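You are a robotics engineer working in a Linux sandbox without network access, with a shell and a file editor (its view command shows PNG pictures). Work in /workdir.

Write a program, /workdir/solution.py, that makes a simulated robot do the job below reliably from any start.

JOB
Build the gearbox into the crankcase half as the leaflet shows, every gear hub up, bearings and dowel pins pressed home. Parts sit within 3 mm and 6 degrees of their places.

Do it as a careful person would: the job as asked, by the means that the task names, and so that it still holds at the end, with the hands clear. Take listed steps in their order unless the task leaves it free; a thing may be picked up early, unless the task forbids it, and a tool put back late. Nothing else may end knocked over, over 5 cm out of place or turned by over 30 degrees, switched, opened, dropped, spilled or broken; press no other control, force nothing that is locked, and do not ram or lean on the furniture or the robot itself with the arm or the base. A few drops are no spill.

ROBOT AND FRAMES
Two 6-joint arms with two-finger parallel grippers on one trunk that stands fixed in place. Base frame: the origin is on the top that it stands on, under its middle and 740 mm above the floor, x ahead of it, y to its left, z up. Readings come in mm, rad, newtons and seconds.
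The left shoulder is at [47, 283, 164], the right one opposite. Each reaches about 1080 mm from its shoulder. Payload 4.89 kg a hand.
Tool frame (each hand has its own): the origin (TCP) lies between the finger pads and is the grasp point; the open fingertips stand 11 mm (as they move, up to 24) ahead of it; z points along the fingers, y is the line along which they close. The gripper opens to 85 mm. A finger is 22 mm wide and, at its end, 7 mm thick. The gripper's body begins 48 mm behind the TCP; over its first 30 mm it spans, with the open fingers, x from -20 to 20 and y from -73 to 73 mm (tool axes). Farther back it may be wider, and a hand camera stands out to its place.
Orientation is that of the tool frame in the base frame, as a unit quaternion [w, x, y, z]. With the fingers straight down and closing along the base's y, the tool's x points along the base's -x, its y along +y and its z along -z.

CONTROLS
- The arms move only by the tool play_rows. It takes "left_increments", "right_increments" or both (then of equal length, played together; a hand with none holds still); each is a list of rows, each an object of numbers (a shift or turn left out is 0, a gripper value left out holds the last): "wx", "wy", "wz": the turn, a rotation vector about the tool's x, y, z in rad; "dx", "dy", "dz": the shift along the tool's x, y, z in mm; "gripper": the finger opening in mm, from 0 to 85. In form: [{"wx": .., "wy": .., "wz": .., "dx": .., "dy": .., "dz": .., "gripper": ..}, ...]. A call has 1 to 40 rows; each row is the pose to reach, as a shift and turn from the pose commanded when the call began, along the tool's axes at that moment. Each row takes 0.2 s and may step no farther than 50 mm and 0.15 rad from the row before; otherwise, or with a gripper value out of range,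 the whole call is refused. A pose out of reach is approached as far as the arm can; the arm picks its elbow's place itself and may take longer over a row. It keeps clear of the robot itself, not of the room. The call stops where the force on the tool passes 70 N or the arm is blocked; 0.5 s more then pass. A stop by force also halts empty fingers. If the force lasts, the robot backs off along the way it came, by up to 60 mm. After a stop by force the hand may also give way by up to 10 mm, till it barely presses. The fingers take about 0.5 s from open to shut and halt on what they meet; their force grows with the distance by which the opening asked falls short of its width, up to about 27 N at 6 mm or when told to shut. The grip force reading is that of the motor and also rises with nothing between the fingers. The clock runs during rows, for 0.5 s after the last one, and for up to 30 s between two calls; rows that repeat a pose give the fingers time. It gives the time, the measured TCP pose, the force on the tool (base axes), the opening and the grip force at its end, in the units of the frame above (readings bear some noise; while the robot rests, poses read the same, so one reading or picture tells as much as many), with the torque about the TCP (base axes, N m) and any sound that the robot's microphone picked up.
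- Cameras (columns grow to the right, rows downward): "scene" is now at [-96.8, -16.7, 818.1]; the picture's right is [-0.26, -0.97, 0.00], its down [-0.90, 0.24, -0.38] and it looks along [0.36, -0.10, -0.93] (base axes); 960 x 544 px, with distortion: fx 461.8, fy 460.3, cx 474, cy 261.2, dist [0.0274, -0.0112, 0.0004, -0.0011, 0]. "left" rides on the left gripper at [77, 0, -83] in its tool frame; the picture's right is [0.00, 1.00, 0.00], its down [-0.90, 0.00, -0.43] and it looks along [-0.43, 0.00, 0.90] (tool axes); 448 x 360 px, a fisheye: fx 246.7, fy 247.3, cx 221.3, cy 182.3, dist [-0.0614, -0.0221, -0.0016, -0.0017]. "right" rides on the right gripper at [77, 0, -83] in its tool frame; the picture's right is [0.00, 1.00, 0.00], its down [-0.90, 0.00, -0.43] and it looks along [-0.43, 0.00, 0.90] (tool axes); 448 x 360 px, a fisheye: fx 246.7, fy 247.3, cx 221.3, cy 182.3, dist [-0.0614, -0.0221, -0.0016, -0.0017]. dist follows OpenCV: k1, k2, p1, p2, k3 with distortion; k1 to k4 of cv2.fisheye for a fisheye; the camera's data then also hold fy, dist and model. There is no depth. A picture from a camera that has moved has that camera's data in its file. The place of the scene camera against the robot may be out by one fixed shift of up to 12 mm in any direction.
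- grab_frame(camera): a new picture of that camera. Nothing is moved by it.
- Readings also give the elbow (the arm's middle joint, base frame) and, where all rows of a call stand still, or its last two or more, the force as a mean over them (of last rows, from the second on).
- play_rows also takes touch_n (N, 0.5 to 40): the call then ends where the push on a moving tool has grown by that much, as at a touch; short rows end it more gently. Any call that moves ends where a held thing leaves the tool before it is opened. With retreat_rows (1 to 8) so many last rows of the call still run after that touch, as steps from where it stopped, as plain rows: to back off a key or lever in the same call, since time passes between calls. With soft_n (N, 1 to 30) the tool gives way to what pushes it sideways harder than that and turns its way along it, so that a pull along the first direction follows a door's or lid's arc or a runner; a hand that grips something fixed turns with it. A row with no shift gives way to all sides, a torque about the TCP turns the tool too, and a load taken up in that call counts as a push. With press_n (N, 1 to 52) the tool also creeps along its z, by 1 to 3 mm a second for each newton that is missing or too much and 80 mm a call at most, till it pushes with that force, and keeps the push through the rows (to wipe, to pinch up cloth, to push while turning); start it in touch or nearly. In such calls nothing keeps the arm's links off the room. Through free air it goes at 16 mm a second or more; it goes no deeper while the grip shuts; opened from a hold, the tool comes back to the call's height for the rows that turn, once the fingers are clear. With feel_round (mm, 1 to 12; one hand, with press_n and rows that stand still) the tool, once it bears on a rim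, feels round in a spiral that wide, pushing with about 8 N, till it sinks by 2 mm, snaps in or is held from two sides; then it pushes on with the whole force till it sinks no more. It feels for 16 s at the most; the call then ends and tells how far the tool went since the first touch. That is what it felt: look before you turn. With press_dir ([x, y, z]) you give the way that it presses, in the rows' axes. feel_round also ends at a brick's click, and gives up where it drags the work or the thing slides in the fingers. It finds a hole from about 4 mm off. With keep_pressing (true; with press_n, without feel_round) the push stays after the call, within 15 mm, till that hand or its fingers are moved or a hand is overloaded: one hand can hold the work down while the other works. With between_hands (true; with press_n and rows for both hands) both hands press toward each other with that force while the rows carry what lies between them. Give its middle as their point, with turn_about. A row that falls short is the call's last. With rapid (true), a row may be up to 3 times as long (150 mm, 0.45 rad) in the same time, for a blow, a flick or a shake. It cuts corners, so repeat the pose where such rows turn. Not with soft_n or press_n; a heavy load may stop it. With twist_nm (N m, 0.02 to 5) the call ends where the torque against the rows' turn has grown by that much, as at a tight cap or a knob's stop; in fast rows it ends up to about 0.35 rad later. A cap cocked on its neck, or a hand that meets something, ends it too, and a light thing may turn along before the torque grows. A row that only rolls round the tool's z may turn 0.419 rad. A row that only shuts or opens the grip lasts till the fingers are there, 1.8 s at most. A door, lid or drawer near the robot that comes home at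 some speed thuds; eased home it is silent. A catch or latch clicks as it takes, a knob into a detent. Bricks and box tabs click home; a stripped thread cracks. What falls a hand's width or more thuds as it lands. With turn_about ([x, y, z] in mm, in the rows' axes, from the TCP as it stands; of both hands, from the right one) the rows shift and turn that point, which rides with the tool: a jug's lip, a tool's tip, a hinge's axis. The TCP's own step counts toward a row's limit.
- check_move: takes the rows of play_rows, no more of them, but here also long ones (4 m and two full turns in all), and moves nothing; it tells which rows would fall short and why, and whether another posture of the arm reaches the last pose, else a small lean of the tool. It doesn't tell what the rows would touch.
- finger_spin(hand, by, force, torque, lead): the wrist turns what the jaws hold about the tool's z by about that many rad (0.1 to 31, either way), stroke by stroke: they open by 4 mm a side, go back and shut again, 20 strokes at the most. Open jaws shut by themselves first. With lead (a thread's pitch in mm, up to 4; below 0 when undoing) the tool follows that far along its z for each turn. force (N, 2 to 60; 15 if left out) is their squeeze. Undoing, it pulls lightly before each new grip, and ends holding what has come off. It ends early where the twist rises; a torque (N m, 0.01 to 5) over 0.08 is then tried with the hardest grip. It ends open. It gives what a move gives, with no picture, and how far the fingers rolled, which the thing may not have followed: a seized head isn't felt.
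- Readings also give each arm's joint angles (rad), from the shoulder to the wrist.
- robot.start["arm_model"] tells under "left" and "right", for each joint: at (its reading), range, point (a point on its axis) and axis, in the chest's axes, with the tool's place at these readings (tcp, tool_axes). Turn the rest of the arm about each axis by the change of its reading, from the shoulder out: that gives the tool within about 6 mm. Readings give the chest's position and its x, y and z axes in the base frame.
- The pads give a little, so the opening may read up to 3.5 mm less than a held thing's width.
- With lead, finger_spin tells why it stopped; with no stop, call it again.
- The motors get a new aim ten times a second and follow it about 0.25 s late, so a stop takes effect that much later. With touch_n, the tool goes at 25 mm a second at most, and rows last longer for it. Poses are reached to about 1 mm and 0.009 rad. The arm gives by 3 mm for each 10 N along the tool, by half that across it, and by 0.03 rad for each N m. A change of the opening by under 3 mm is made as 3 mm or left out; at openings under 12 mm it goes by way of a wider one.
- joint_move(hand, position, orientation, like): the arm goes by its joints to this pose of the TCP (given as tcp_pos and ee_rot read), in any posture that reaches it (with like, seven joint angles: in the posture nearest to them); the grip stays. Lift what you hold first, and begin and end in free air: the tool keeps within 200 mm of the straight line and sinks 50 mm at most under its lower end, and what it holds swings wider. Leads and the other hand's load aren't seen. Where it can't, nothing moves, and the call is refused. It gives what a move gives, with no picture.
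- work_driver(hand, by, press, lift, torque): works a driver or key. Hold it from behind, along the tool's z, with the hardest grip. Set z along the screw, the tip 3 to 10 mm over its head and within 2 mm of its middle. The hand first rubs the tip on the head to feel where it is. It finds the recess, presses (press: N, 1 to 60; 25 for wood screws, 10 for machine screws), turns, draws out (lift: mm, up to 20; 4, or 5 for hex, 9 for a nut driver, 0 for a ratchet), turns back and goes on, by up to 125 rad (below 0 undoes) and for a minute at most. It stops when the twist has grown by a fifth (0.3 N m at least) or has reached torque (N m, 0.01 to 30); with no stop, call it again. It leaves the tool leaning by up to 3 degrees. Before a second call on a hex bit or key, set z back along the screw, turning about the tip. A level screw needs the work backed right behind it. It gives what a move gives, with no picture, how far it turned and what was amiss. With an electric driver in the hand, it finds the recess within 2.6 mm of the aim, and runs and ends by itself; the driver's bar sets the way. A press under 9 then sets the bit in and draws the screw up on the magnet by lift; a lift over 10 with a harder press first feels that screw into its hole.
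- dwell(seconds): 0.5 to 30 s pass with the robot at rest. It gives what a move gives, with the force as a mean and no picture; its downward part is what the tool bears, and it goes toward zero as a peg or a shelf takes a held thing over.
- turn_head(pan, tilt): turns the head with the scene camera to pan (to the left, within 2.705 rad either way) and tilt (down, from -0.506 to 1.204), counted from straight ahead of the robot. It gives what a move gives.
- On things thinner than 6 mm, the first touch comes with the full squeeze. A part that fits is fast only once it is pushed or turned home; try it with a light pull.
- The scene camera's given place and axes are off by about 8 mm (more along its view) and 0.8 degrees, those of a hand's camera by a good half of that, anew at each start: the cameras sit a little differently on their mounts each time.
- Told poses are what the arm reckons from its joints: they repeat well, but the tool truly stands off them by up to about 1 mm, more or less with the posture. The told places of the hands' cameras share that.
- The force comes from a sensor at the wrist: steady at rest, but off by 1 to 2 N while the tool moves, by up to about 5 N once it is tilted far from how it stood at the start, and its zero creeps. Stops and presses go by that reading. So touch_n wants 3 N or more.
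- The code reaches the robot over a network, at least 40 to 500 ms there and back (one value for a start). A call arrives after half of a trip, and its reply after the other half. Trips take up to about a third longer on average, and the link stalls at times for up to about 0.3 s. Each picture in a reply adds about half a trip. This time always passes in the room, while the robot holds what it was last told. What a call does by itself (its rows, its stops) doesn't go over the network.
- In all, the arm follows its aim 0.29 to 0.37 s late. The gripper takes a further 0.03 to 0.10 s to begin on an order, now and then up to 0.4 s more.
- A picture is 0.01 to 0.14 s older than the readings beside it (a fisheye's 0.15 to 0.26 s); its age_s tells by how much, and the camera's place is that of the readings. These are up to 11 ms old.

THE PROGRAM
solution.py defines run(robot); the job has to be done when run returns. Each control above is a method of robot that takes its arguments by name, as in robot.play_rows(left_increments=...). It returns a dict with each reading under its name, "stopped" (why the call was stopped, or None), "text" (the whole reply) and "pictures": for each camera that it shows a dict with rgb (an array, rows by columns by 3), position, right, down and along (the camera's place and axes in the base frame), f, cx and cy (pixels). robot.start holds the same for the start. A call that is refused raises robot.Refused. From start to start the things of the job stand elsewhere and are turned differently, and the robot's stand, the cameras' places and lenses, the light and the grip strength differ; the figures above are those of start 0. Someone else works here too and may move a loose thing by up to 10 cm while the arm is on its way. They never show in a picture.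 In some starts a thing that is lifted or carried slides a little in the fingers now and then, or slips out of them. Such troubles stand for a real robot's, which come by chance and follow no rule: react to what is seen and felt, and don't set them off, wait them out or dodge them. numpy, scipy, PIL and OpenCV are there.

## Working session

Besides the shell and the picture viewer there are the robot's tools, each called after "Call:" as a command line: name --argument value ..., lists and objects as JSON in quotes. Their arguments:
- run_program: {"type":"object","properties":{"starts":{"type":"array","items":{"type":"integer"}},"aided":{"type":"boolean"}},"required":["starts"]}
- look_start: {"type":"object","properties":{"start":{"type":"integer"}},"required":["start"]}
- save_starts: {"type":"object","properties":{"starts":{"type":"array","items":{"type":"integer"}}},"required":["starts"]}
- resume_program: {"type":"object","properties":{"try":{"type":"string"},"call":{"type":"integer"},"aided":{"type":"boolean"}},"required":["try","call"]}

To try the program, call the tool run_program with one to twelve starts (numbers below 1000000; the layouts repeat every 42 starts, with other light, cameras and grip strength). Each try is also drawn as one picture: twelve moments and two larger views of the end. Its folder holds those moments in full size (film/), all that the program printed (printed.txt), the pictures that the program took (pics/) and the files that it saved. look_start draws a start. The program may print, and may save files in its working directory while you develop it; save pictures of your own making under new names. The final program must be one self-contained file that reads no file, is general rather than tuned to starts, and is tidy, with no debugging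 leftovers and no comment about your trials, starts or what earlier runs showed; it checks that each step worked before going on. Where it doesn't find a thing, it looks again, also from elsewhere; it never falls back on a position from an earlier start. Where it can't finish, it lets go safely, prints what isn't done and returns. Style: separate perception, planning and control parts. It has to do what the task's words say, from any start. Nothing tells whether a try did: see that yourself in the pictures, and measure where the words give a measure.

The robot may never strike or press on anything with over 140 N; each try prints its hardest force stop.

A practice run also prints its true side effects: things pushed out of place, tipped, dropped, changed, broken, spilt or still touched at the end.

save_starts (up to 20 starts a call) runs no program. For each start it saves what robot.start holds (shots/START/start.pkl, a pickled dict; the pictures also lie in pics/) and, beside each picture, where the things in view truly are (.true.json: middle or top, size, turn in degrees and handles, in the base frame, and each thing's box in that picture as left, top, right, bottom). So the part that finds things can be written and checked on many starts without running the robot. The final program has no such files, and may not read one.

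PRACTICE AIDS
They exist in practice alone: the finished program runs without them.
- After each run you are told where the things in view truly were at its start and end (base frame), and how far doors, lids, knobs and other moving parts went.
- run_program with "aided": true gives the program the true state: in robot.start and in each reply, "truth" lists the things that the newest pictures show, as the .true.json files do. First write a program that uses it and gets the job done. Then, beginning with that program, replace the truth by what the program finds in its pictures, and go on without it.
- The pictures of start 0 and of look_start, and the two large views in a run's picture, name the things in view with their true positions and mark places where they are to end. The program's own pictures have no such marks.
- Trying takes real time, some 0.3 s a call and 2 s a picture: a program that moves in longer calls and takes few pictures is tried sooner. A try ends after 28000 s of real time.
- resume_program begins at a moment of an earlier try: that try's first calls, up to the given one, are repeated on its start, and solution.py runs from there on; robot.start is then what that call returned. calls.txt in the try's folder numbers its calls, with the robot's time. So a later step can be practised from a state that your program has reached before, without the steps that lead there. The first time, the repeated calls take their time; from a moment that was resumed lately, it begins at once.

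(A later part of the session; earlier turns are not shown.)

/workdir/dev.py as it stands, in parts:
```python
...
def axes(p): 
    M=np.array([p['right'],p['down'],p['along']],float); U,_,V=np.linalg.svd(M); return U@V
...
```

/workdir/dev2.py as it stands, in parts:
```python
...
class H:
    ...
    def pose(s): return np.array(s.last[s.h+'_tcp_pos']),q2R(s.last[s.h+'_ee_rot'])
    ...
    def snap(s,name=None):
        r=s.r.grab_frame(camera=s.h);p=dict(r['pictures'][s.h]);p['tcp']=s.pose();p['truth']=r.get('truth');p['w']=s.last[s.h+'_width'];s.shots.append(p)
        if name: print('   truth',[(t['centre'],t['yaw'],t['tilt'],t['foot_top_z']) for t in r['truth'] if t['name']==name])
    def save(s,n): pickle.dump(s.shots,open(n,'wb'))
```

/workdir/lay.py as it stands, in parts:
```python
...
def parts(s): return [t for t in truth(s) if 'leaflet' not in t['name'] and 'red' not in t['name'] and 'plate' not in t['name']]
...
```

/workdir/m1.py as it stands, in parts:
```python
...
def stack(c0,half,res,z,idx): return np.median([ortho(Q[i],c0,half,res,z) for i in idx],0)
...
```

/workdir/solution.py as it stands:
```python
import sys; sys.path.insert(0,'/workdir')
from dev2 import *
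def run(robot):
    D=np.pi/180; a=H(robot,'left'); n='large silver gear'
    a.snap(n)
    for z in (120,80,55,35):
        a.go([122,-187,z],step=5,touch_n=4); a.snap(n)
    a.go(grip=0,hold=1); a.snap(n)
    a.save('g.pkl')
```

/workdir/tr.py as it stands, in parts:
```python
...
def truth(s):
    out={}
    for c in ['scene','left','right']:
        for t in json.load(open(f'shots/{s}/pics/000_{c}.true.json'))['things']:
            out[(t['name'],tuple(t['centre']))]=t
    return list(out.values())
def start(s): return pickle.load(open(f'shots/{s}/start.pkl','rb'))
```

View /workdir/v/m.png

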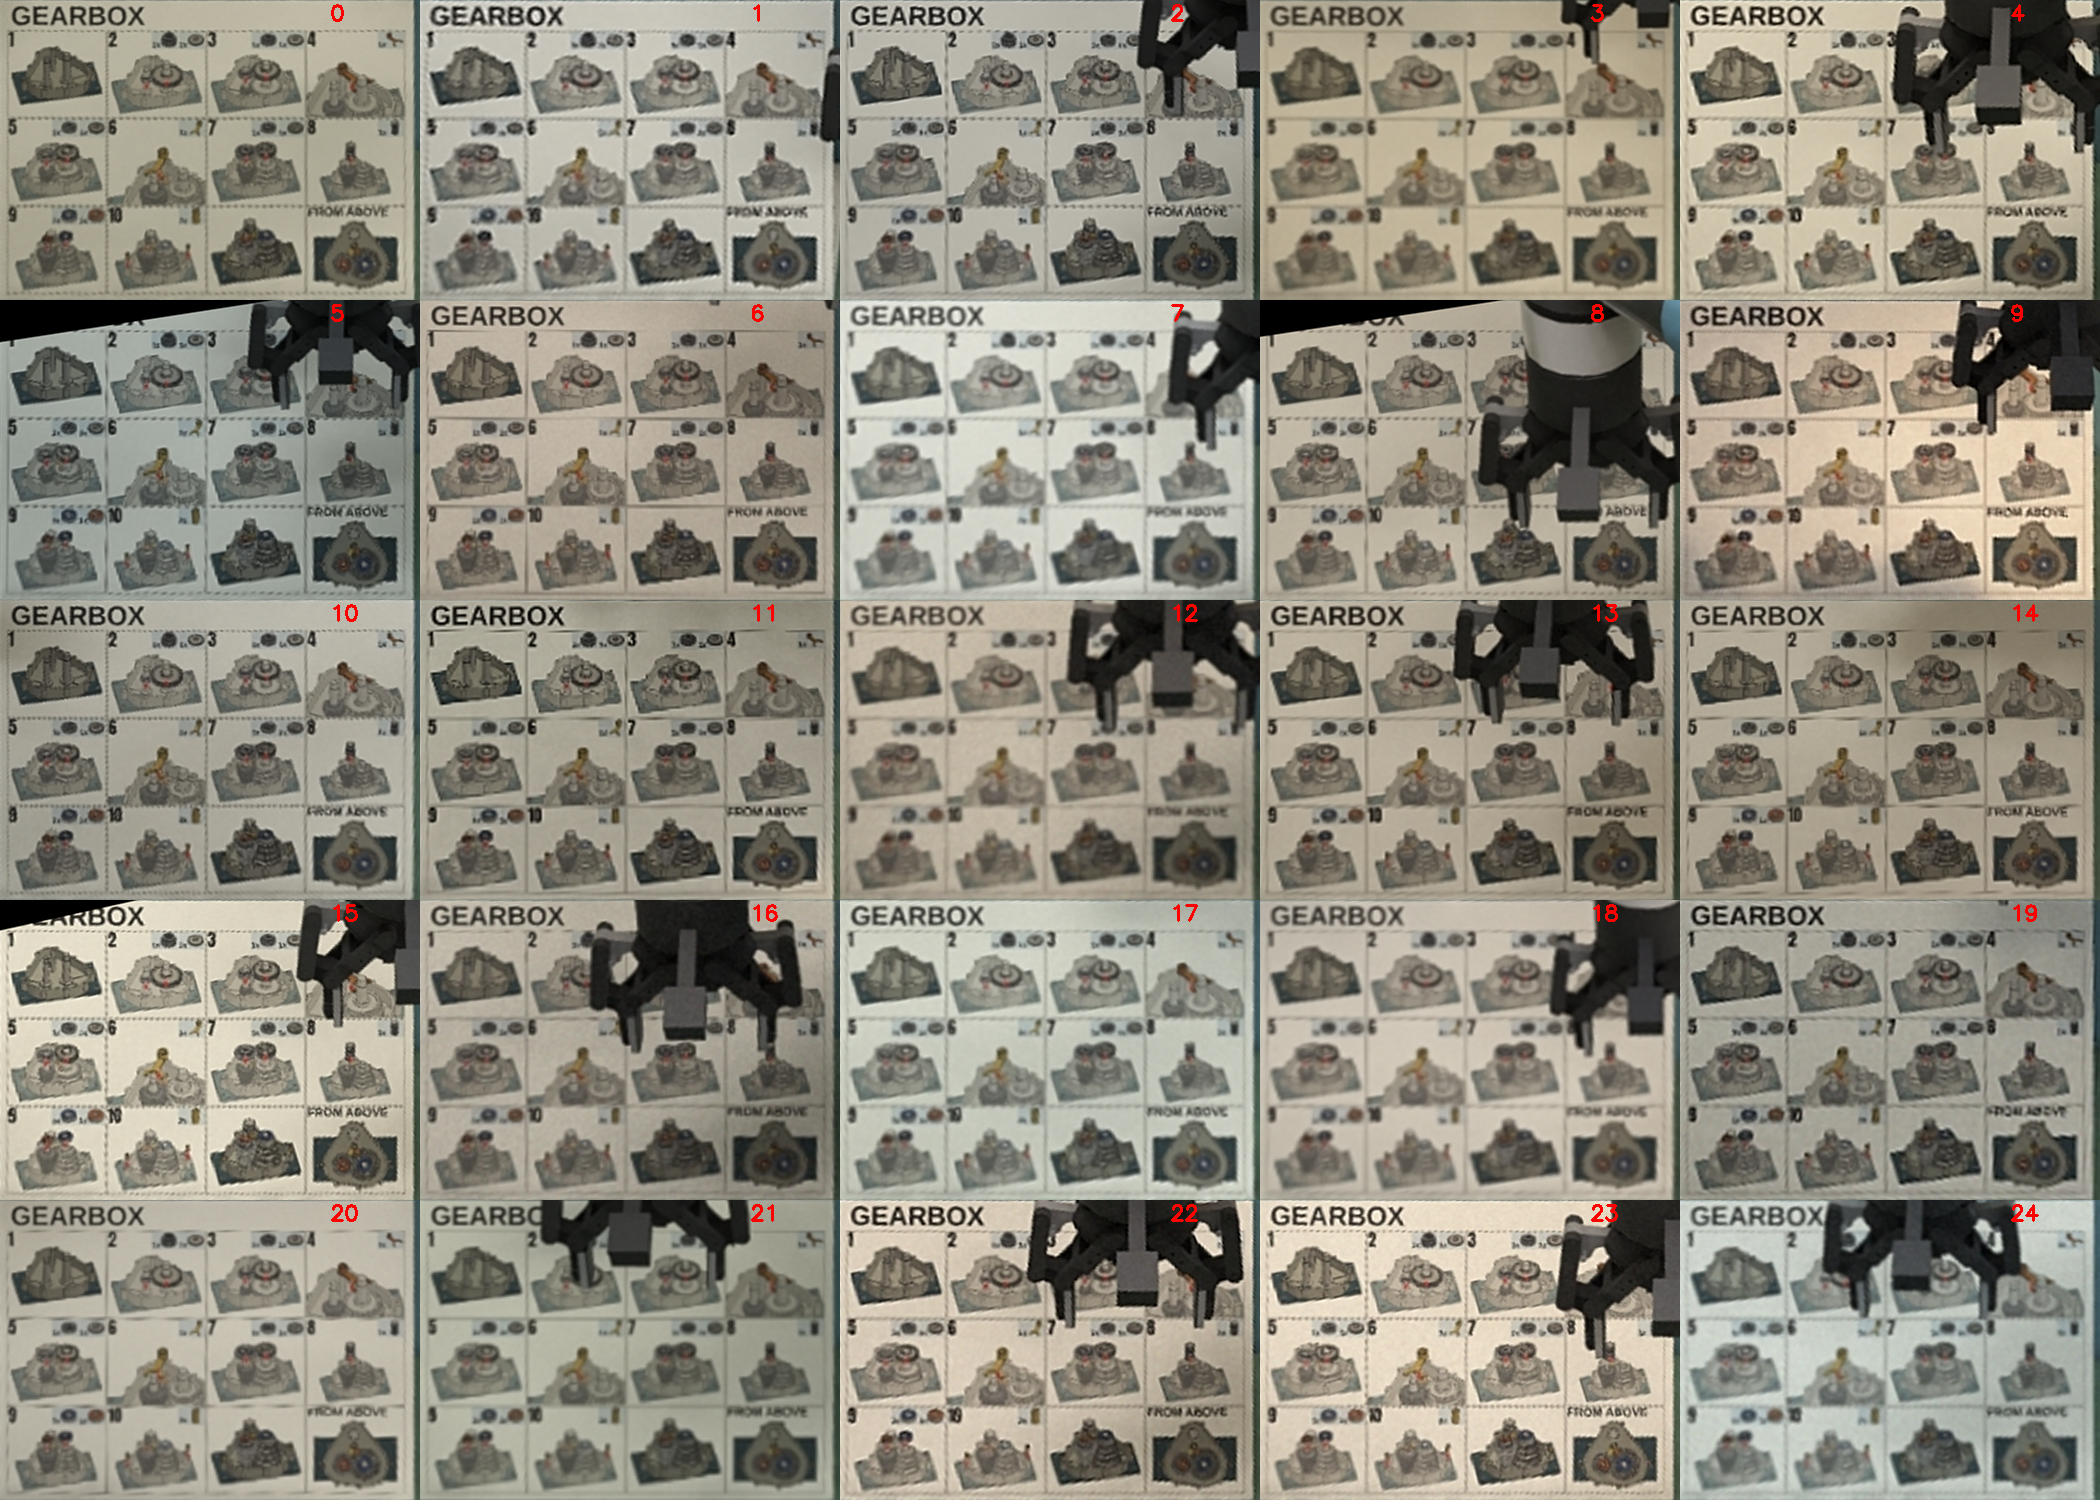

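View /workdir/v/rim.png

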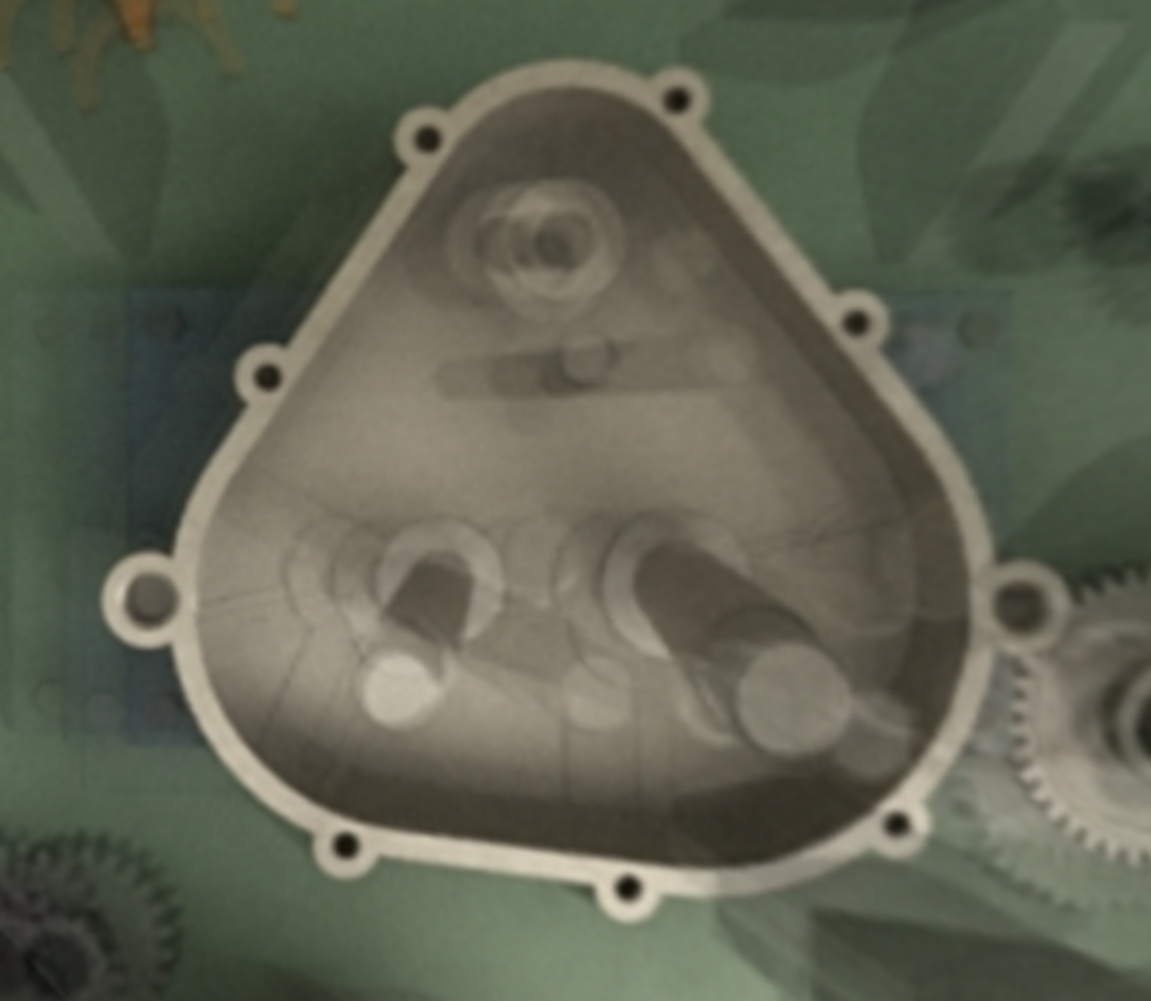

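```bash
cd /workdir; python - <<'E'
from dev import *
from scipy.optimize import least_squares
im=cv2.imread('v/m2.png'); cv2.imwrite('v/m2s.png',cv2.resize(im,None,fx=.7,fy=.7,interpolation=cv2.INTER_AREA))
g=cv2.imread('v/rim.png').mean(2).astype(np.float32)
c,X=pickle.load(open('ba.pkl','rb'))
v=X[0,:2]-X[1,:2]; L=np.linalg.norm(v); v/=L; u=np.array([v[1],-v[0]]); O=X[0,:2]-83.2*v
print(L,O,np.degrees(np.arctan2(u[1],u[0]))); print((np.c_[(X[:,:2]-O)@u,(X[:,:2]-O)@v]).round(2).tolist())
for n,p in dict(thin=(154.2,-17),thick=(153.7,-69.4),rail=(200.1,-43.9),sock=(229.6,-43.8)).items(): print(n,(np.array(p)-O)@u,(np.array(p)-O)@v)
def samp(P):
    W=O+P[...,:1]*u+P[...,1:]*v; return cv2.remap(g,((70-W[...,1])/.2).astype(np.float32),((275-W[...,0])/.2).astype(np.float32),1)
C=np.array([[0,26.25],[0,-26.25],[75.6,0]]);R=np.array([52.5,59.6,33.4])
an=np.radians(np.arange(0,360,6)); N=np.c_[np.cos(an),np.sin(an)]; k=(N@C.T+R).argmax(1)
for off,sg in ((0,-1),(-5,1)):
    rr=np.arange(-2,2,.1)+off; P=C[k][:,None]+N[:,None]*(R[k][:,None]+rr)[...,None]
    e=rr[(sg*np.gradient(samp(P),axis=1)).argmax(1)]
    for j in range(3):
        f=least_squares(lambda x:e[k==j]-N[k==j]@x[:2]-x[2],[0,0,off],loss='soft_l1',f_scale=.1); print(off,j,(C[j]+f.x[:2]).round(2),(R[j]+f.x[2]).round(2),np.median(e[k==j]).round(2))
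E
```

```text
174.63358890013487 [154.14879691 -43.18288032] -0.46813652115376747
[[-0.0, 83.2], [-0.0, -91.43], [-56.6, -12.92], [-48.52, 43.68], [44.89, 60.08], [92.66, 28.5], [100.96, -21.19], [56.76, -57.44], [-43.51, -66.45]]
thin -0.16272408259571342 26.182424727738127
thick -0.23457671795595506 -26.2199114529971
rail 45.95552848289792 -0.3416545268814468
sock 75.4537267726173 -0.0006300990225506717
0 0 [ 0.06 29.37] 50.37 0.4
0 1 [  0.36 -27.68] 58.6 -0.1
0 2 [7.566e+01 6.000e-02] 33.25 -0.1
-5 0 [ 0.61 27.93] 46.38 -5.0
-5 1 [  0.39 -27.9 ] 53.13 -5.2
-5 2 [76.1  0. ] 27.54 -5.4
```

View /workdir/v/m2s.png

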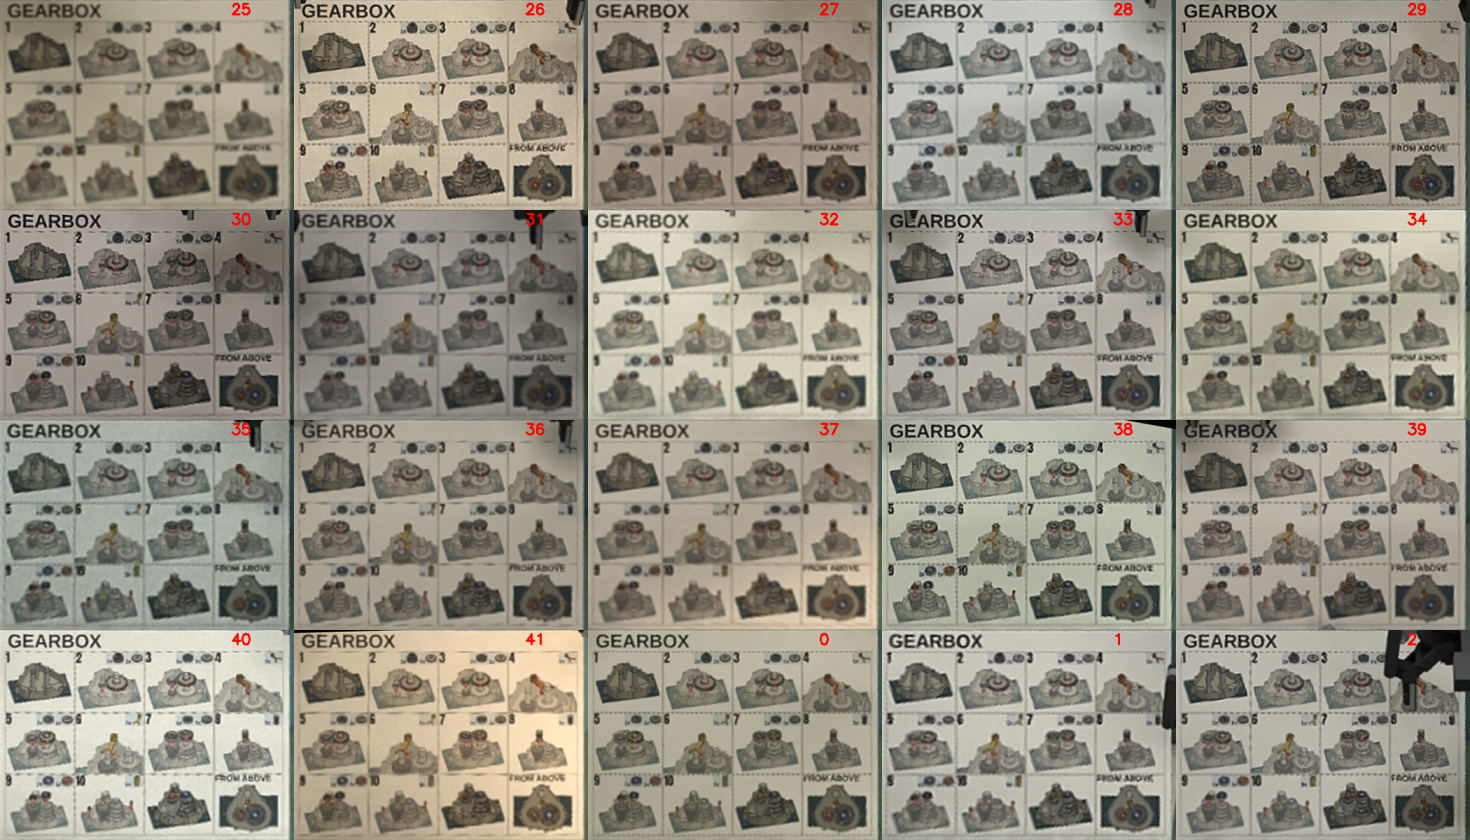

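```bash
cd /workdir
cat > src/a_base.py <<'E'
"""Build the gearbox into the crankcase half, in the order of the leaflet.

Lengths are in mm and angles in rad, in the base frame unless noted.
The file has five parts: models, perception, planning, control and the job itself.
"""
from dataclasses import dataclass, field, replace

import cv2
import numpy as np
from scipy.optimize import least_squares
from scipy.spatial.transform import Rotation

# ======================================================================================
# Models: geometry, the parts and the crankcase
# ======================================================================================

HANDS = ("left", "right")
UP = np.array([0.0, 0.0, 1.0])
DOWN = np.diag([-1.0, 1.0, -1.0])       # fingers down, camera toward -x
DEG = np.pi / 180


class Trouble(Exception):
    """A step did not work; the text says why."""


def rot(axis, angle):
    """Rotation matrices about a coordinate axis, for any array of angles."""
    angle = np.asarray(angle, float)
    matrix = np.zeros(angle.shape + (3, 3))
    i, j = (axis + 1) % 3, (axis + 2) % 3
    matrix[..., axis, axis] = 1
    matrix[..., i, i] = matrix[..., j, j] = np.cos(angle)
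    matrix[..., j, i] = np.sin(angle)
    matrix[..., i, j] = -np.sin(angle)
    return matrix


def to_rotvec(matrix):
    return Rotation.from_matrix(matrix).as_rotvec()


def from_rotvec(vector):
    return Rotation.from_rotvec(vector).as_matrix()


def norm(vector):
    return np.linalg.norm(vector, axis=-1)


def wrap(angle, period=2 * np.pi):
    return (angle + period / 2) % period - period / 2


def heading(angle):
    """Level unit vectors at these angles."""
    angle = np.asarray(angle, float)
    return np.stack([np.cos(angle), np.sin(angle), 0 * angle], -1)


def at_height(point, z):
    return np.array([point[0], point[1], z], float)


def circle(radius, count=36):
    return radius * heading(np.arange(count) * 2 * np.pi / count)


@dataclass
class Pose:
    """A place and a turn; both may carry leading array dimensions."""
    p: np.ndarray
    R: np.ndarray

    def __matmul__(self, other):
        return Pose(self.p + (self.R @ other.p[..., None])[..., 0], self.R @ other.R)

    def __getitem__(self, index):
        return Pose(self.p[index], self.R[index])

    def inverse(self):
        back = np.swapaxes(self.R, -1, -2)
        return Pose(-(back @ self.p[..., None])[..., 0], back)

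    def apply(self, points):
        return np.asarray(points, float) @ self.R.T + self.p

    def moved(self, shift):
        return Pose(self.p + shift, self.R)

    def toward(self, other, share):
        turn = from_rotvec(share * to_rotvec(self.R.T @ other.R))
        return Pose(self.p + share * (other.p - self.p), self.R @ turn)

    @property
    def yaw(self):
        return np.arctan2(self.R[..., 1, 0], self.R[..., 0, 0])


def level_pose(x, y, yaw=0.0, z=0.0):
    return Pose(np.array([x, y, z], float), rot(2, yaw))


# The crankcase's frame lies on the table between the shafts, x toward the drum's socket.
THIN, THICK, RAIL, SOCKET = (0.0, 26.25), (0.0, -26.25), (46.0, 0.0), (75.6, 0.0)
DOWEL_HOLES = ((0.0, 83.2), (0.0, -91.4))
BOLT_HOLES = ((-56.6, -12.92), (-48.52, 43.68), (44.89, 60.08), (92.66, 28.5),
              (100.96, -21.19), (56.76, -57.44), (-43.51, -66.45))
RIM_CIRCLES = ((0.0, 28.5, 51.2), (0.2, -27.7, 58.5), (75.7, 0.0, 33.2))
RIM_Z, RIM_WIDTH = 48.5, 5.3
SHAFT_TOP, SHOULDER, RAIL_TOP, SOCKET_TOP = 108.5, 94.0, 94.0, 35.0
CASE_MIDDLE = (22.0, -4.0, RIM_Z)


def rim_outline(inset=0.0):
    """The rim's outer edge in the crankcase's frame: the hull of three circles."""
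    normals = circle(1.0, 72)[:, :2]
    circles = np.array(RIM_CIRCLES)
    chosen = circles[np.argmax(normals @ circles[:, :2].T + circles[:, 2], axis=1)]
    return chosen[:, :2] + normals * (chosen[:, 2:] - inset)
E
cat > src/c_picture.py <<'E'


# ======================================================================================
# Perception
# ======================================================================================

class Picture:
    """A picture with its camera: maps points of the room to pixels."""

    def __init__(self, data, camera):
        self.camera = camera
        self.rgb = np.asarray(data["rgb"], np.float32)
        self.focal = np.array([data["f"], data.get("fy", data["f"])], float)
        self.centre = np.array([data["cx"], data["cy"]], float)
        self.dist = np.array(data.get("dist", np.zeros(5)), float)
        self.fisheye = data.get("model") == "fisheye"
        u, _, v = np.linalg.svd(np.array([data["right"], data["down"], data["along"]], float).T)
        self.told = self.pose = Pose(np.array(data["position"], float), u @ v)
        self.usable = np.ones(self.rgb.shape[:2], np.uint8)

    def correct(self, mount):
        """Allow for the camera's error on its mount: a shift and a turn in its own axes."""
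        self.pose = self.told @ Pose(mount[:3], from_rotvec(mount[3:]))
        return self

    def project(self, points):
        local = (np.asarray(points, float) - self.pose.p) @ self.pose.R
        x, y, z, k = local[..., 0], local[..., 1], local[..., 2], self.dist
        if self.fisheye:
            radius = np.hypot(x, y) + 1e-9
            angle = np.minimum(np.arctan2(radius, z), 1.35)
            a2 = angle ** 2
            scale = angle * (1 + a2 * (k[0] + a2 * (k[1] + a2 * (k[2] + a2 * k[3])))) / radius
            u, v = x * scale, y * scale
        else:
            z = np.maximum(z, np.hypot(x, y) / 1.6 + 1e-9)
            x, y = x / z, y / z
            r2 = x * x + y * y
            gain = 1 + r2 * (k[0] + r2 * (k[1] + r2 * k[4]))
            u = x * gain + 2 * k[2] * x * y + k[3] * (r2 + 2 * x * x)
            v = y * gain + k[2] * (r2 + 2 * y * y) + 2 * k[3] * x * y
        return np.stack([u, v], -1) * self.focal + self.centre

    def sample(self, image, points, how=cv2.INTER_LINEAR):
        """Values of an image of this picture's size at an (n, m, 3) array of points."""
        return cv2.remap(image, self.project(points).astype(np.float32), None, how)

    def sees(self, points):
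        return self.sample(self.usable, points, cv2.INTER_NEAREST) > 0

    def onto_level(self, points, z=0.0):
        """Where points appear on the level plane at height z."""
        eye = self.pose.p
        rays = np.asarray(points, float) - eye
        return eye + rays * (z - eye[2]) / np.minimum(rays[..., 2:], -1.0)


class Grid:
    """A level square raster: columns run along x and rows along y."""

    def __init__(self, middle, half, step, z=0.0):
        self.step, self.z = step, z
        counts = np.ceil(np.broadcast_to(half, 2) / step).astype(int)
        self.origin = np.asarray(middle, float)[:2] - counts * step
        self.shape = (2 * counts[1] + 1, 2 * counts[0] + 1)

    def points(self):
        rows, columns = np.indices(self.shape)
        return np.stack([self.origin[0] + columns * self.step, self.origin[1] + rows * self.step,
                         np.full(self.shape, self.z)], -1)

    def place(self, column, row):
        return self.origin + np.array([column, row]) * self.step

    def draw(self, outlines):
        """The area that these polygons cover, as an image with soft edges."""
        fine = 3
        image = np.zeros((self.shape[0] * fine, self.shape[1] * fine), np.uint8)
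        for outline in outlines:
            cells = (outline[:, :2] - self.origin) / self.step * fine + (fine - 1) / 2
            cv2.fillPoly(image, [np.round(cells * 16).astype(np.int32)], 255, shift=4)
        return cv2.resize(image, self.shape[::-1], interpolation=cv2.INTER_AREA).astype(np.float32) / 255


def blur(image, sigma):
    return cv2.GaussianBlur(image, (0, 0), sigma)


def peak(scores):
    """The highest score of a map and its place, between cells."""
    row, column = np.unravel_index(np.argmax(scores), scores.shape)
    place = np.array([column, row], float)
    for axis, line in enumerate((scores[row, max(column - 1, 0):column + 2],
                                 scores[max(row - 1, 0):row + 2, column])):
        if len(line) == 3 and line[0] + line[2] < 2 * line[1]:
            place[axis] += 0.5 * (line[0] - line[2]) / (line[0] + line[2] - 2 * line[1])
    return float(scores[row, column]), place


def rim_pattern(yaw, step):
    """The rim's bright face as seen from above, turned by yaw."""
    grid = Grid((0, 0), 122, step)
    turn = rot(2, yaw)[:2, :2].T
    discs = lambda places, radius: [(circle(radius)[:, :2] + place) @ turn for place in places]
    face = grid.draw([rim_outline() @ turn] + discs(BOLT_HOLES, 6.6) + discs(DOWEL_HOLES, 9.5))
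    return face - grid.draw([rim_outline(RIM_WIDTH) @ turn] + discs(BOLT_HOLES, 2.6) + discs(DOWEL_HOLES, 5.3))


def find_rim(picture, middle, half, yaws, step):
    """The crankcase's pose in one picture, and how well its rim matches there."""
    ridges = lambda image: blur(image, 1.0 / step) - blur(image, 4.0 / step)
    grid = Grid(middle, np.add(half, 122), step, RIM_Z)
    points = grid.points()
    seen = picture.sees(points)
    detail = ridges(np.log(picture.sample(picture.rgb.mean(2), points) + 8))
    detail = (np.tanh(detail / 0.06) * seen).astype(np.float32)
    best = (-1.0, None)
    for yaw in yaws:
        pattern = ridges(rim_pattern(yaw, step))
        score, place = peak(cv2.matchTemplate(detail, pattern / np.abs(pattern).sum(), cv2.TM_CCORR))
        if score > best[0]:
            best = (score, level_pose(*grid.place(*(place + len(pattern) // 2)), yaw))
    return best
E
cat > build.py <<'E'
import glob,sys
src=''.join(open(f).read() for f in sorted(glob.glob('/workdir/src/*.py')))
open('/workdir/sol.py','w').write(src)
if 'final' in sys.argv: open('/workdir/solution.py','w').write(src)
E
python build.py; cat > t1.py <<'E'
from sol import *; from tr import *; import time
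out={}
for s in range(42):
    st=start(s); t=time.time()
    r=[find_rim(Picture(st['pictures'][c],c),(250,50),(200,480),np.arange(-21,22,3)*DEG,2.) for c in ('scene','left','right')]
    lf=[t['centre'][:2] for t in truth(s) if 'gearbox leaf' in t['name']]
    sc,p=max(r,key=lambda a:a[0]); out[s]=p
    print(s,[ (round(a,2),*b.p[:2].round().astype(int).tolist(),round(b.yaw/DEG)) for a,b in r],(np.array(lf[0])-p.p[:2]).round() if lf else None,round(time.time()-t,1))
pickle.dump({s:(p.p,p.yaw) for s,p in out.items()},open('cases.pkl','wb'))
E
python t1.py
```

```text
0 [(0.71, 160, -54, 0), (0.12, 146, -43, 0), (0.13, 61, 404, -21)] [342.  47.] 0.3
1 [(0.28, 298, 400, 0), (0.45, 300, 404, 0), (0.66, 310, 403, 0)] None 0.3
2 [(0.64, 246, 146, 0), (0.12, 357, 471, -6), (0.65, 252, 154, 0)] [345.  12.] 0.3
3 [(0.64, 307, 211, 0), (0.52, 308, 211, 0), (0.34, 304, 204, 0)] [335.  -9.] 0.3
4 [(0.69, 314, 198, 0), (0.15, 298, 213, 0), (0.72, 299, 206, 0)] [346.  -7.] 0.3
5 [(0.57, 273, 183, 0), (0.13, 76, 452, 3), (0.39, 255, 156, 0)] [315. -13.] 0.3
6 [(0.78, 212, -5, 0), (0.22, 195, 3, 0), (0.37, 200, 2, 0)] [328. -28.] 0.3
7 [(0.72, 308, 194, 0), (0.17, 298, 223, 0), (0.81, 306, 212, 0)] [323.   2.] 0.3
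8 [(0.48, 317, 212, 0), (0.12, 318, 498, -6), (0.77, 308, 211, 0)] [321.  -7.] 0.3
9 [(0.57, 245, 159, 0), (0.13, 285, 284, 21), (0.83, 252, 152, 0)] [340.  -2.] 0.3
10 [(0.67, 217, -190, 0), (0.36, 200, -195, 0), (0.11, 50, -373, -21)] [312. -15.] 0.3
11 [(0.78, 216, 3, 0), (0.18, 198, 21, -3), (0.12, 426, 245, 12)] [327. -27.] 0.3
12 [(0.7, 244, 174, 0), (0.19, 260, 166, 0), (0.61, 254, 154, 0)] [345. -32.] 0.3
13 [(0.76, 325, 194, 0), (0.14, 431, 478, 0), (0.66, 306, 210, 0)] [316.  10.] 0.3
14 [(0.78, 224, 6, 0), (0.25, 197, 3, 0), (0.26, 198, 9, 0)] [292. -66.] 0.3
15 [(0.7, 246, 165, 0), (0.62, 254, 157, 0), (0.76, 252, 158, 0)] [337.   6.] 0.3
16 [(0.76, 246, 152, 0), (0.13, 391, 466, -6), (0.67, 256, 156, 0)] [332.  -7.] 0.3
17 [(0.74, 196, 5, 0), (0.27, 194, 4, 0), (0.13, 415, 194, 12)] [352. -61.] 0.3
18 [(0.66, 309, 226, 0), (0.26, 303, 197, 0), (0.26, 308, 203, 0)] [339. -24.] 0.3
19 [(0.76, 201, 16, 0), (0.25, 206, 10, 0), (0.21, 206, 2, 0)] [344. -84.] 0.3
20 [(0.72, 208, 12, 0), (0.35, 213, 10, 0), (0.28, 208, 12, 0)] [325.  46.] 0.3
21 [(0.78, 212, 122, 0), (0.22, 207, 112, 0), (0.48, 199, 112, 0)] [330. -22.] 0.3
22 [(0.56, 259, 102, 0), (0.11, 188, 358, 21), (0.73, 254, 113, 0)] [338. -13.] 0.3
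23 [(0.56, 293, 204, 0), (0.59, 300, 213, 0), (0.62, 307, 210, 0)] [328.  -1.] 0.3
24 [(0.65, 303, 199, 0), (0.12, 294, 214, -3), (0.63, 304, 204, 0)] [334. -58.] 0.3
25 [(0.73, 207, -186, 0), (0.35, 210, -189, 0), (0.14, 214, -310, 15)] None 0.2
26 [(0.67, 221, -91, 0), (0.4, 213, -91, 0), (0.36, 201, -100, 0)] [325. -26.] 0.2
27 [(0.59, 204, -83, 0), (0.14, 209, -84, -3), (0.13, 436, 191, 15)] [338. -17.] 0.3
28 [(0.82, 210, 12, 0), (0.27, 209, 8, 0), (0.22, 204, 12, 0)] [328. -18.] 0.3
29 [(0.79, 205, -97, 0), (0.11, 440, -47, 9), (0.24, 217, -106, 0)] [331.  29.] 0.3
30 [(0.76, 210, 3, 0), (0.29, 197, 0, 0), (0.33, 207, 5, 0)] [343. -43.] 0.3
31 [(0.74, 263, 96, 0), (0.37, 244, 109, 0), (0.48, 248, 114, 0)] [327. -11.] 0.3
32 [(0.66, 211, -3, 0), (0.36, 198, 10, 0), (0.17, 200, 11, 0)] [315.  23.] 0.3
33 [(0.73, 219, 27, 0), (0.17, 203, 20, 0), (0.13, 50, 471, -21)] [320.   0.] 0.3
34 [(0.78, 196, -199, 0), (0.11, 388, -401, -21), (0.1, 373, -379, 9)] [346.  -1.] 0.3
35 [(0.66, 305, 219, 0), (0.21, 306, 206, 0), (0.31, 306, 200, 0)] [345. -13.] 0.3
36 [(0.83, 200, 26, 0), (0.11, 412, -38, -21), (0.11, 386, -129, 6)] [340.  -4.] 0.3
37 [(0.71, 220, -97, 0), (0.14, 398, -13, 3), (0.13, 198, -86, -3)] [322. -75.] 0.3
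38 [(0.7, 209, -83, 0), (0.1, 438, 26, 6), (0.33, 209, -90, 0)] [340. -39.] 0.3
39 [(0.66, 193, -9, 0), (0.11, 404, 57, -3), (0.14, 198, 12, 0)] [349.   9.] 0.3
40 [(0.75, 206, 11, 0), (0.24, 202, 6, 0), (0.28, 209, 2, 0)] [330. -22.] 0.3
41 [(0.67, 213, -53, 0), (0.19, 205, -45, 0), (0.33, 202, -44, 0)] [329.   3.] 0.3
```

```bash
cd /workdir; cat > t2.py <<'E'
from sol import *; from tr import *; from lay import parts
C=pickle.load(open('cases.pkl','rb'))
g=Grid((0,0),(620,1000),1.4); acc=[]; pts=[]; gaps=[]
for s in range(42):
    st=start(s); pic=Picture(st['pictures']['scene'],'scene'); sc,c=find_rim(pic,C[s][0],(30,30),[0],2.)
    P=g.points()+c.p; im=pic.sample(pic.rgb,P); im[~pic.sees(P)]=np.nan; acc.append(im)
    for t in truth(s): pts.append((t['name'],np.array(t['centre'][:2])-C[s][0][:2]))
    lf=[t for t in truth(s) if 'gearbox leaf' in t['name']]
    if lf:
        l=lf[0]; a=np.radians(l['yaw']+90); 
        for t in parts(s):
            d=(np.array(t['centre'][:2])-l['centre'][:2])@rot(2,a)[:2,:2]
            if abs(d[1])<240: gaps.append((round(-d[0]-96),round(t['centre'][0]-C[s][0][0]),t['name']))
im=np.nan_to_num(np.nanmedian(acc,0)).astype(np.uint8)[...,::-1].copy()
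for n,p in pts:
    q=((p-g.origin)/g.step).astype(int); col=(0,0,255) if 'red' in n or 'plate' in n else (255,0,255) if 'leaf' in n else (0,255,255) if 'dowel' in n else (255,255,255)
    cv2.circle(im,tuple(q.tolist()),2,col,-1)
im=np.ascontiguousarray(im.transpose(1,0,2)[::-1,::-1])
for y in range(-1000,1001,200): cv2.putText(im,str(y),(int((g.shape[0]-1)-(y-g.origin[1])/g.step),20),0,.5,(0,255,255))
for x in range(-600,601,100): cv2.putText(im,str(x),(0,int((g.shape[1]-1)-(x-g.origin[0])/g.step)),0,.5,(0,255,255))
cv2.imwrite('v/m.png',im)
print(sorted(gaps)[:12]); A=np.array([p for n,p in pts if not any(k in n for k in('red','plate','leaf'))]); print(A.min(0),A.max(0))
print({(t['name'],tuple(t['size']),tuple(t['foot_top_z'])) for s in range(42) for t in truth(s) if any(k in t['name'] for k in('red','plate','leaf'))})
E
python t2.py 2>/dev/null
```

```text
bash:  2200 Killed                     python t2.py 2> /dev/null
```

View /workdir/v/m.png

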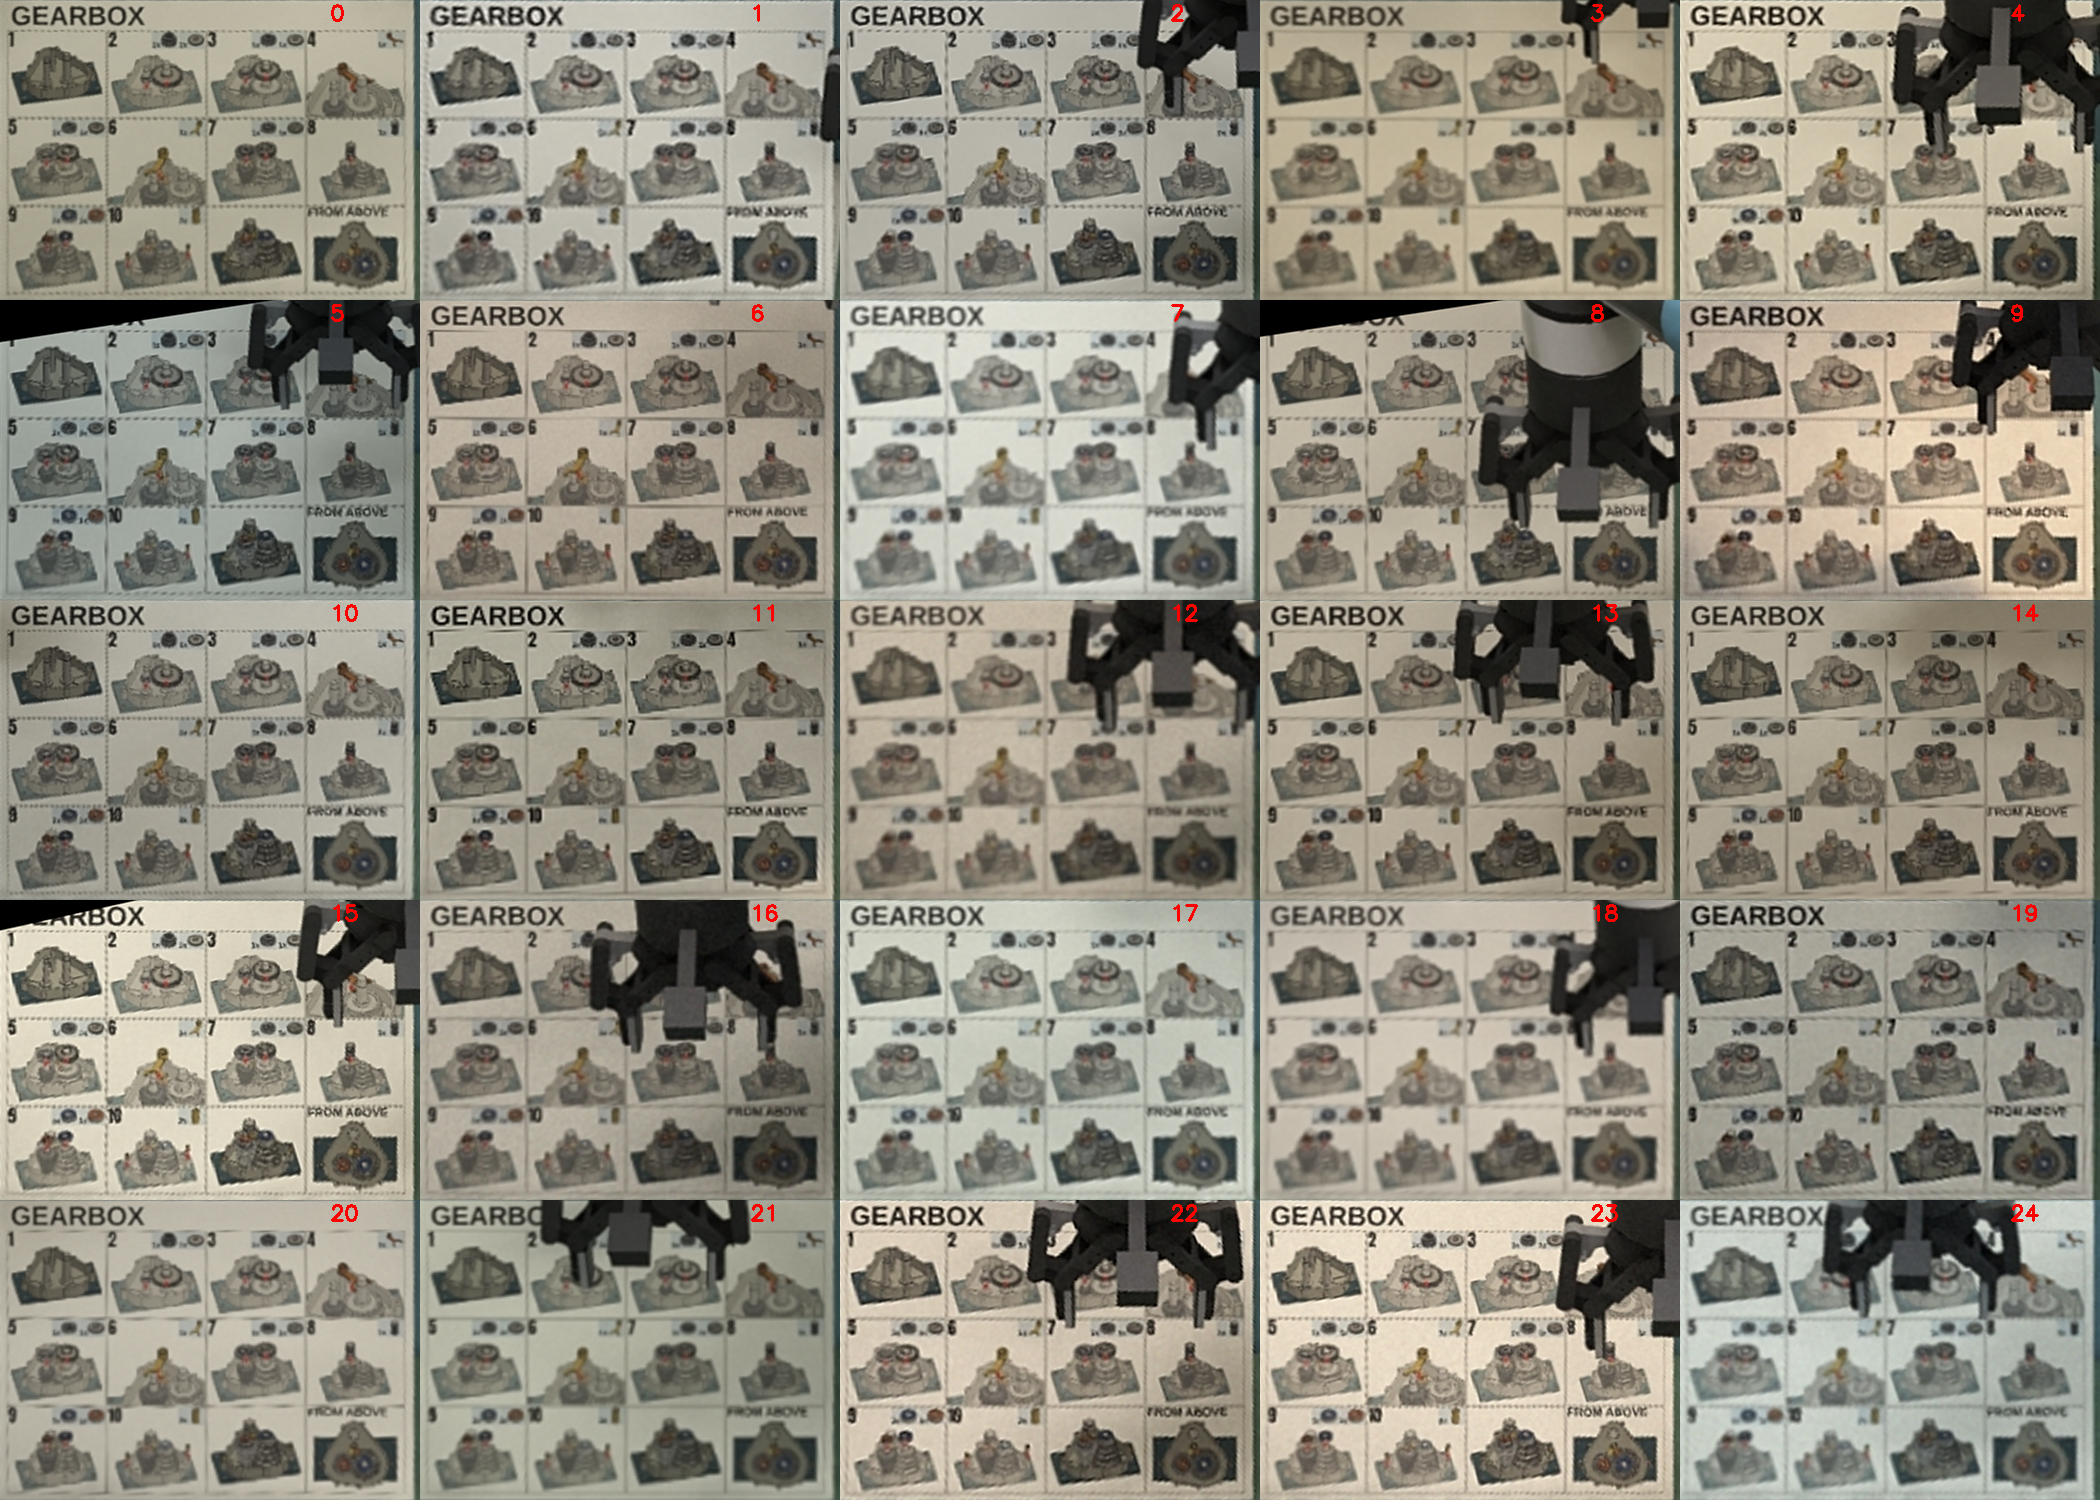

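```bash
cd /workdir; sed -i 's/(620,1000),1.4)/(620,1000),2.)/; s/np.nanmedian(acc,0)/np.stack([np.nanmedian([a[i] for a in acc],0) for i in range(g.shape[0])])/' t2.py; python t2.py 2>/dev/null && cp v/m.png v/room.png
```

```text
[(36, 184, 'small black gear'), (37, 190, 'dowel pin'), (38, 218, 'dowel pin'), (43, 175, 'dowel pin'), (43, 201, 'small ball bearing'), (44, 189, 'large ball bearing'), (45, 189, 'smallest black gear'), (47, 194, 'wide shift fork'), (47, 209, 'smallest black gear'), (49, 167, 'narrow shift fork'), (49, 204, 'shift drum'), (51, 197, 'large ball bearing')]
[-257.53592628 -444.68398249] [333.82479286 456.55087948]
{('gearbox leaflet', (420.0, 193.0, 265.0), (0.0, 265.0)), ('bright steel plate', (107.0, 107.0, 2.0), (9.0, 11.0)), ('red spring', (19.0, 19.0, 27.0), (0.0, 27.0))}
```

View /workdir/v/room.png

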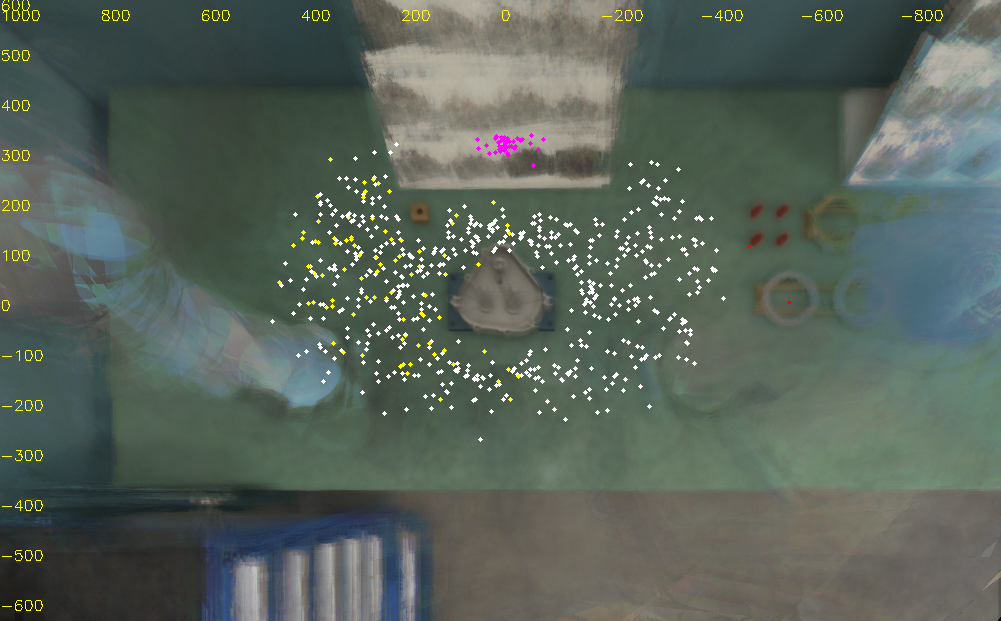

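```bash
cd /workdir; cat > t3.py <<'E'
from sol import *; from tr import *
C=pickle.load(open('cases.pkl','rb'))
ims=[]
for s in (1,3,4,7):
    st=start(s); pic=Picture(st['pictures']['scene'],'scene'); c=C[s][0]; im=pic.rgb[...,::-1].astype(np.uint8).copy()
    def line(a,b,col):
        P=c+np.linspace(a,b,30); cv2.polylines(im,[pic.project(P).astype(np.int32)],False,col,1)
    x0,y0,z0=-420,400,225
    line([x0,y0,z0],[x0,y0+450,z0],(0,255,255)); line([x0,y0,z0],[x0-600,y0,z0],(0,255,255)); line([x0,y0,z0],[x0,y0,-600],(0,255,255))
    line([-360,460,180],[-360,790,180],(0,0,255))
    line([-360,-200,0],[-360,775,0],(255,0,255)); line([440,775,0],[-360,775,0],(255,0,255));line([440,775,0],[440,-500,0],(255,0,255))
    ims.append(im[:,:600])
cv2.imwrite('v/cab.png',np.vstack([np.hstack(ims[:2]),np.hstack(ims[2:])]))
E
python t3.py
```

```text
(no output)
```

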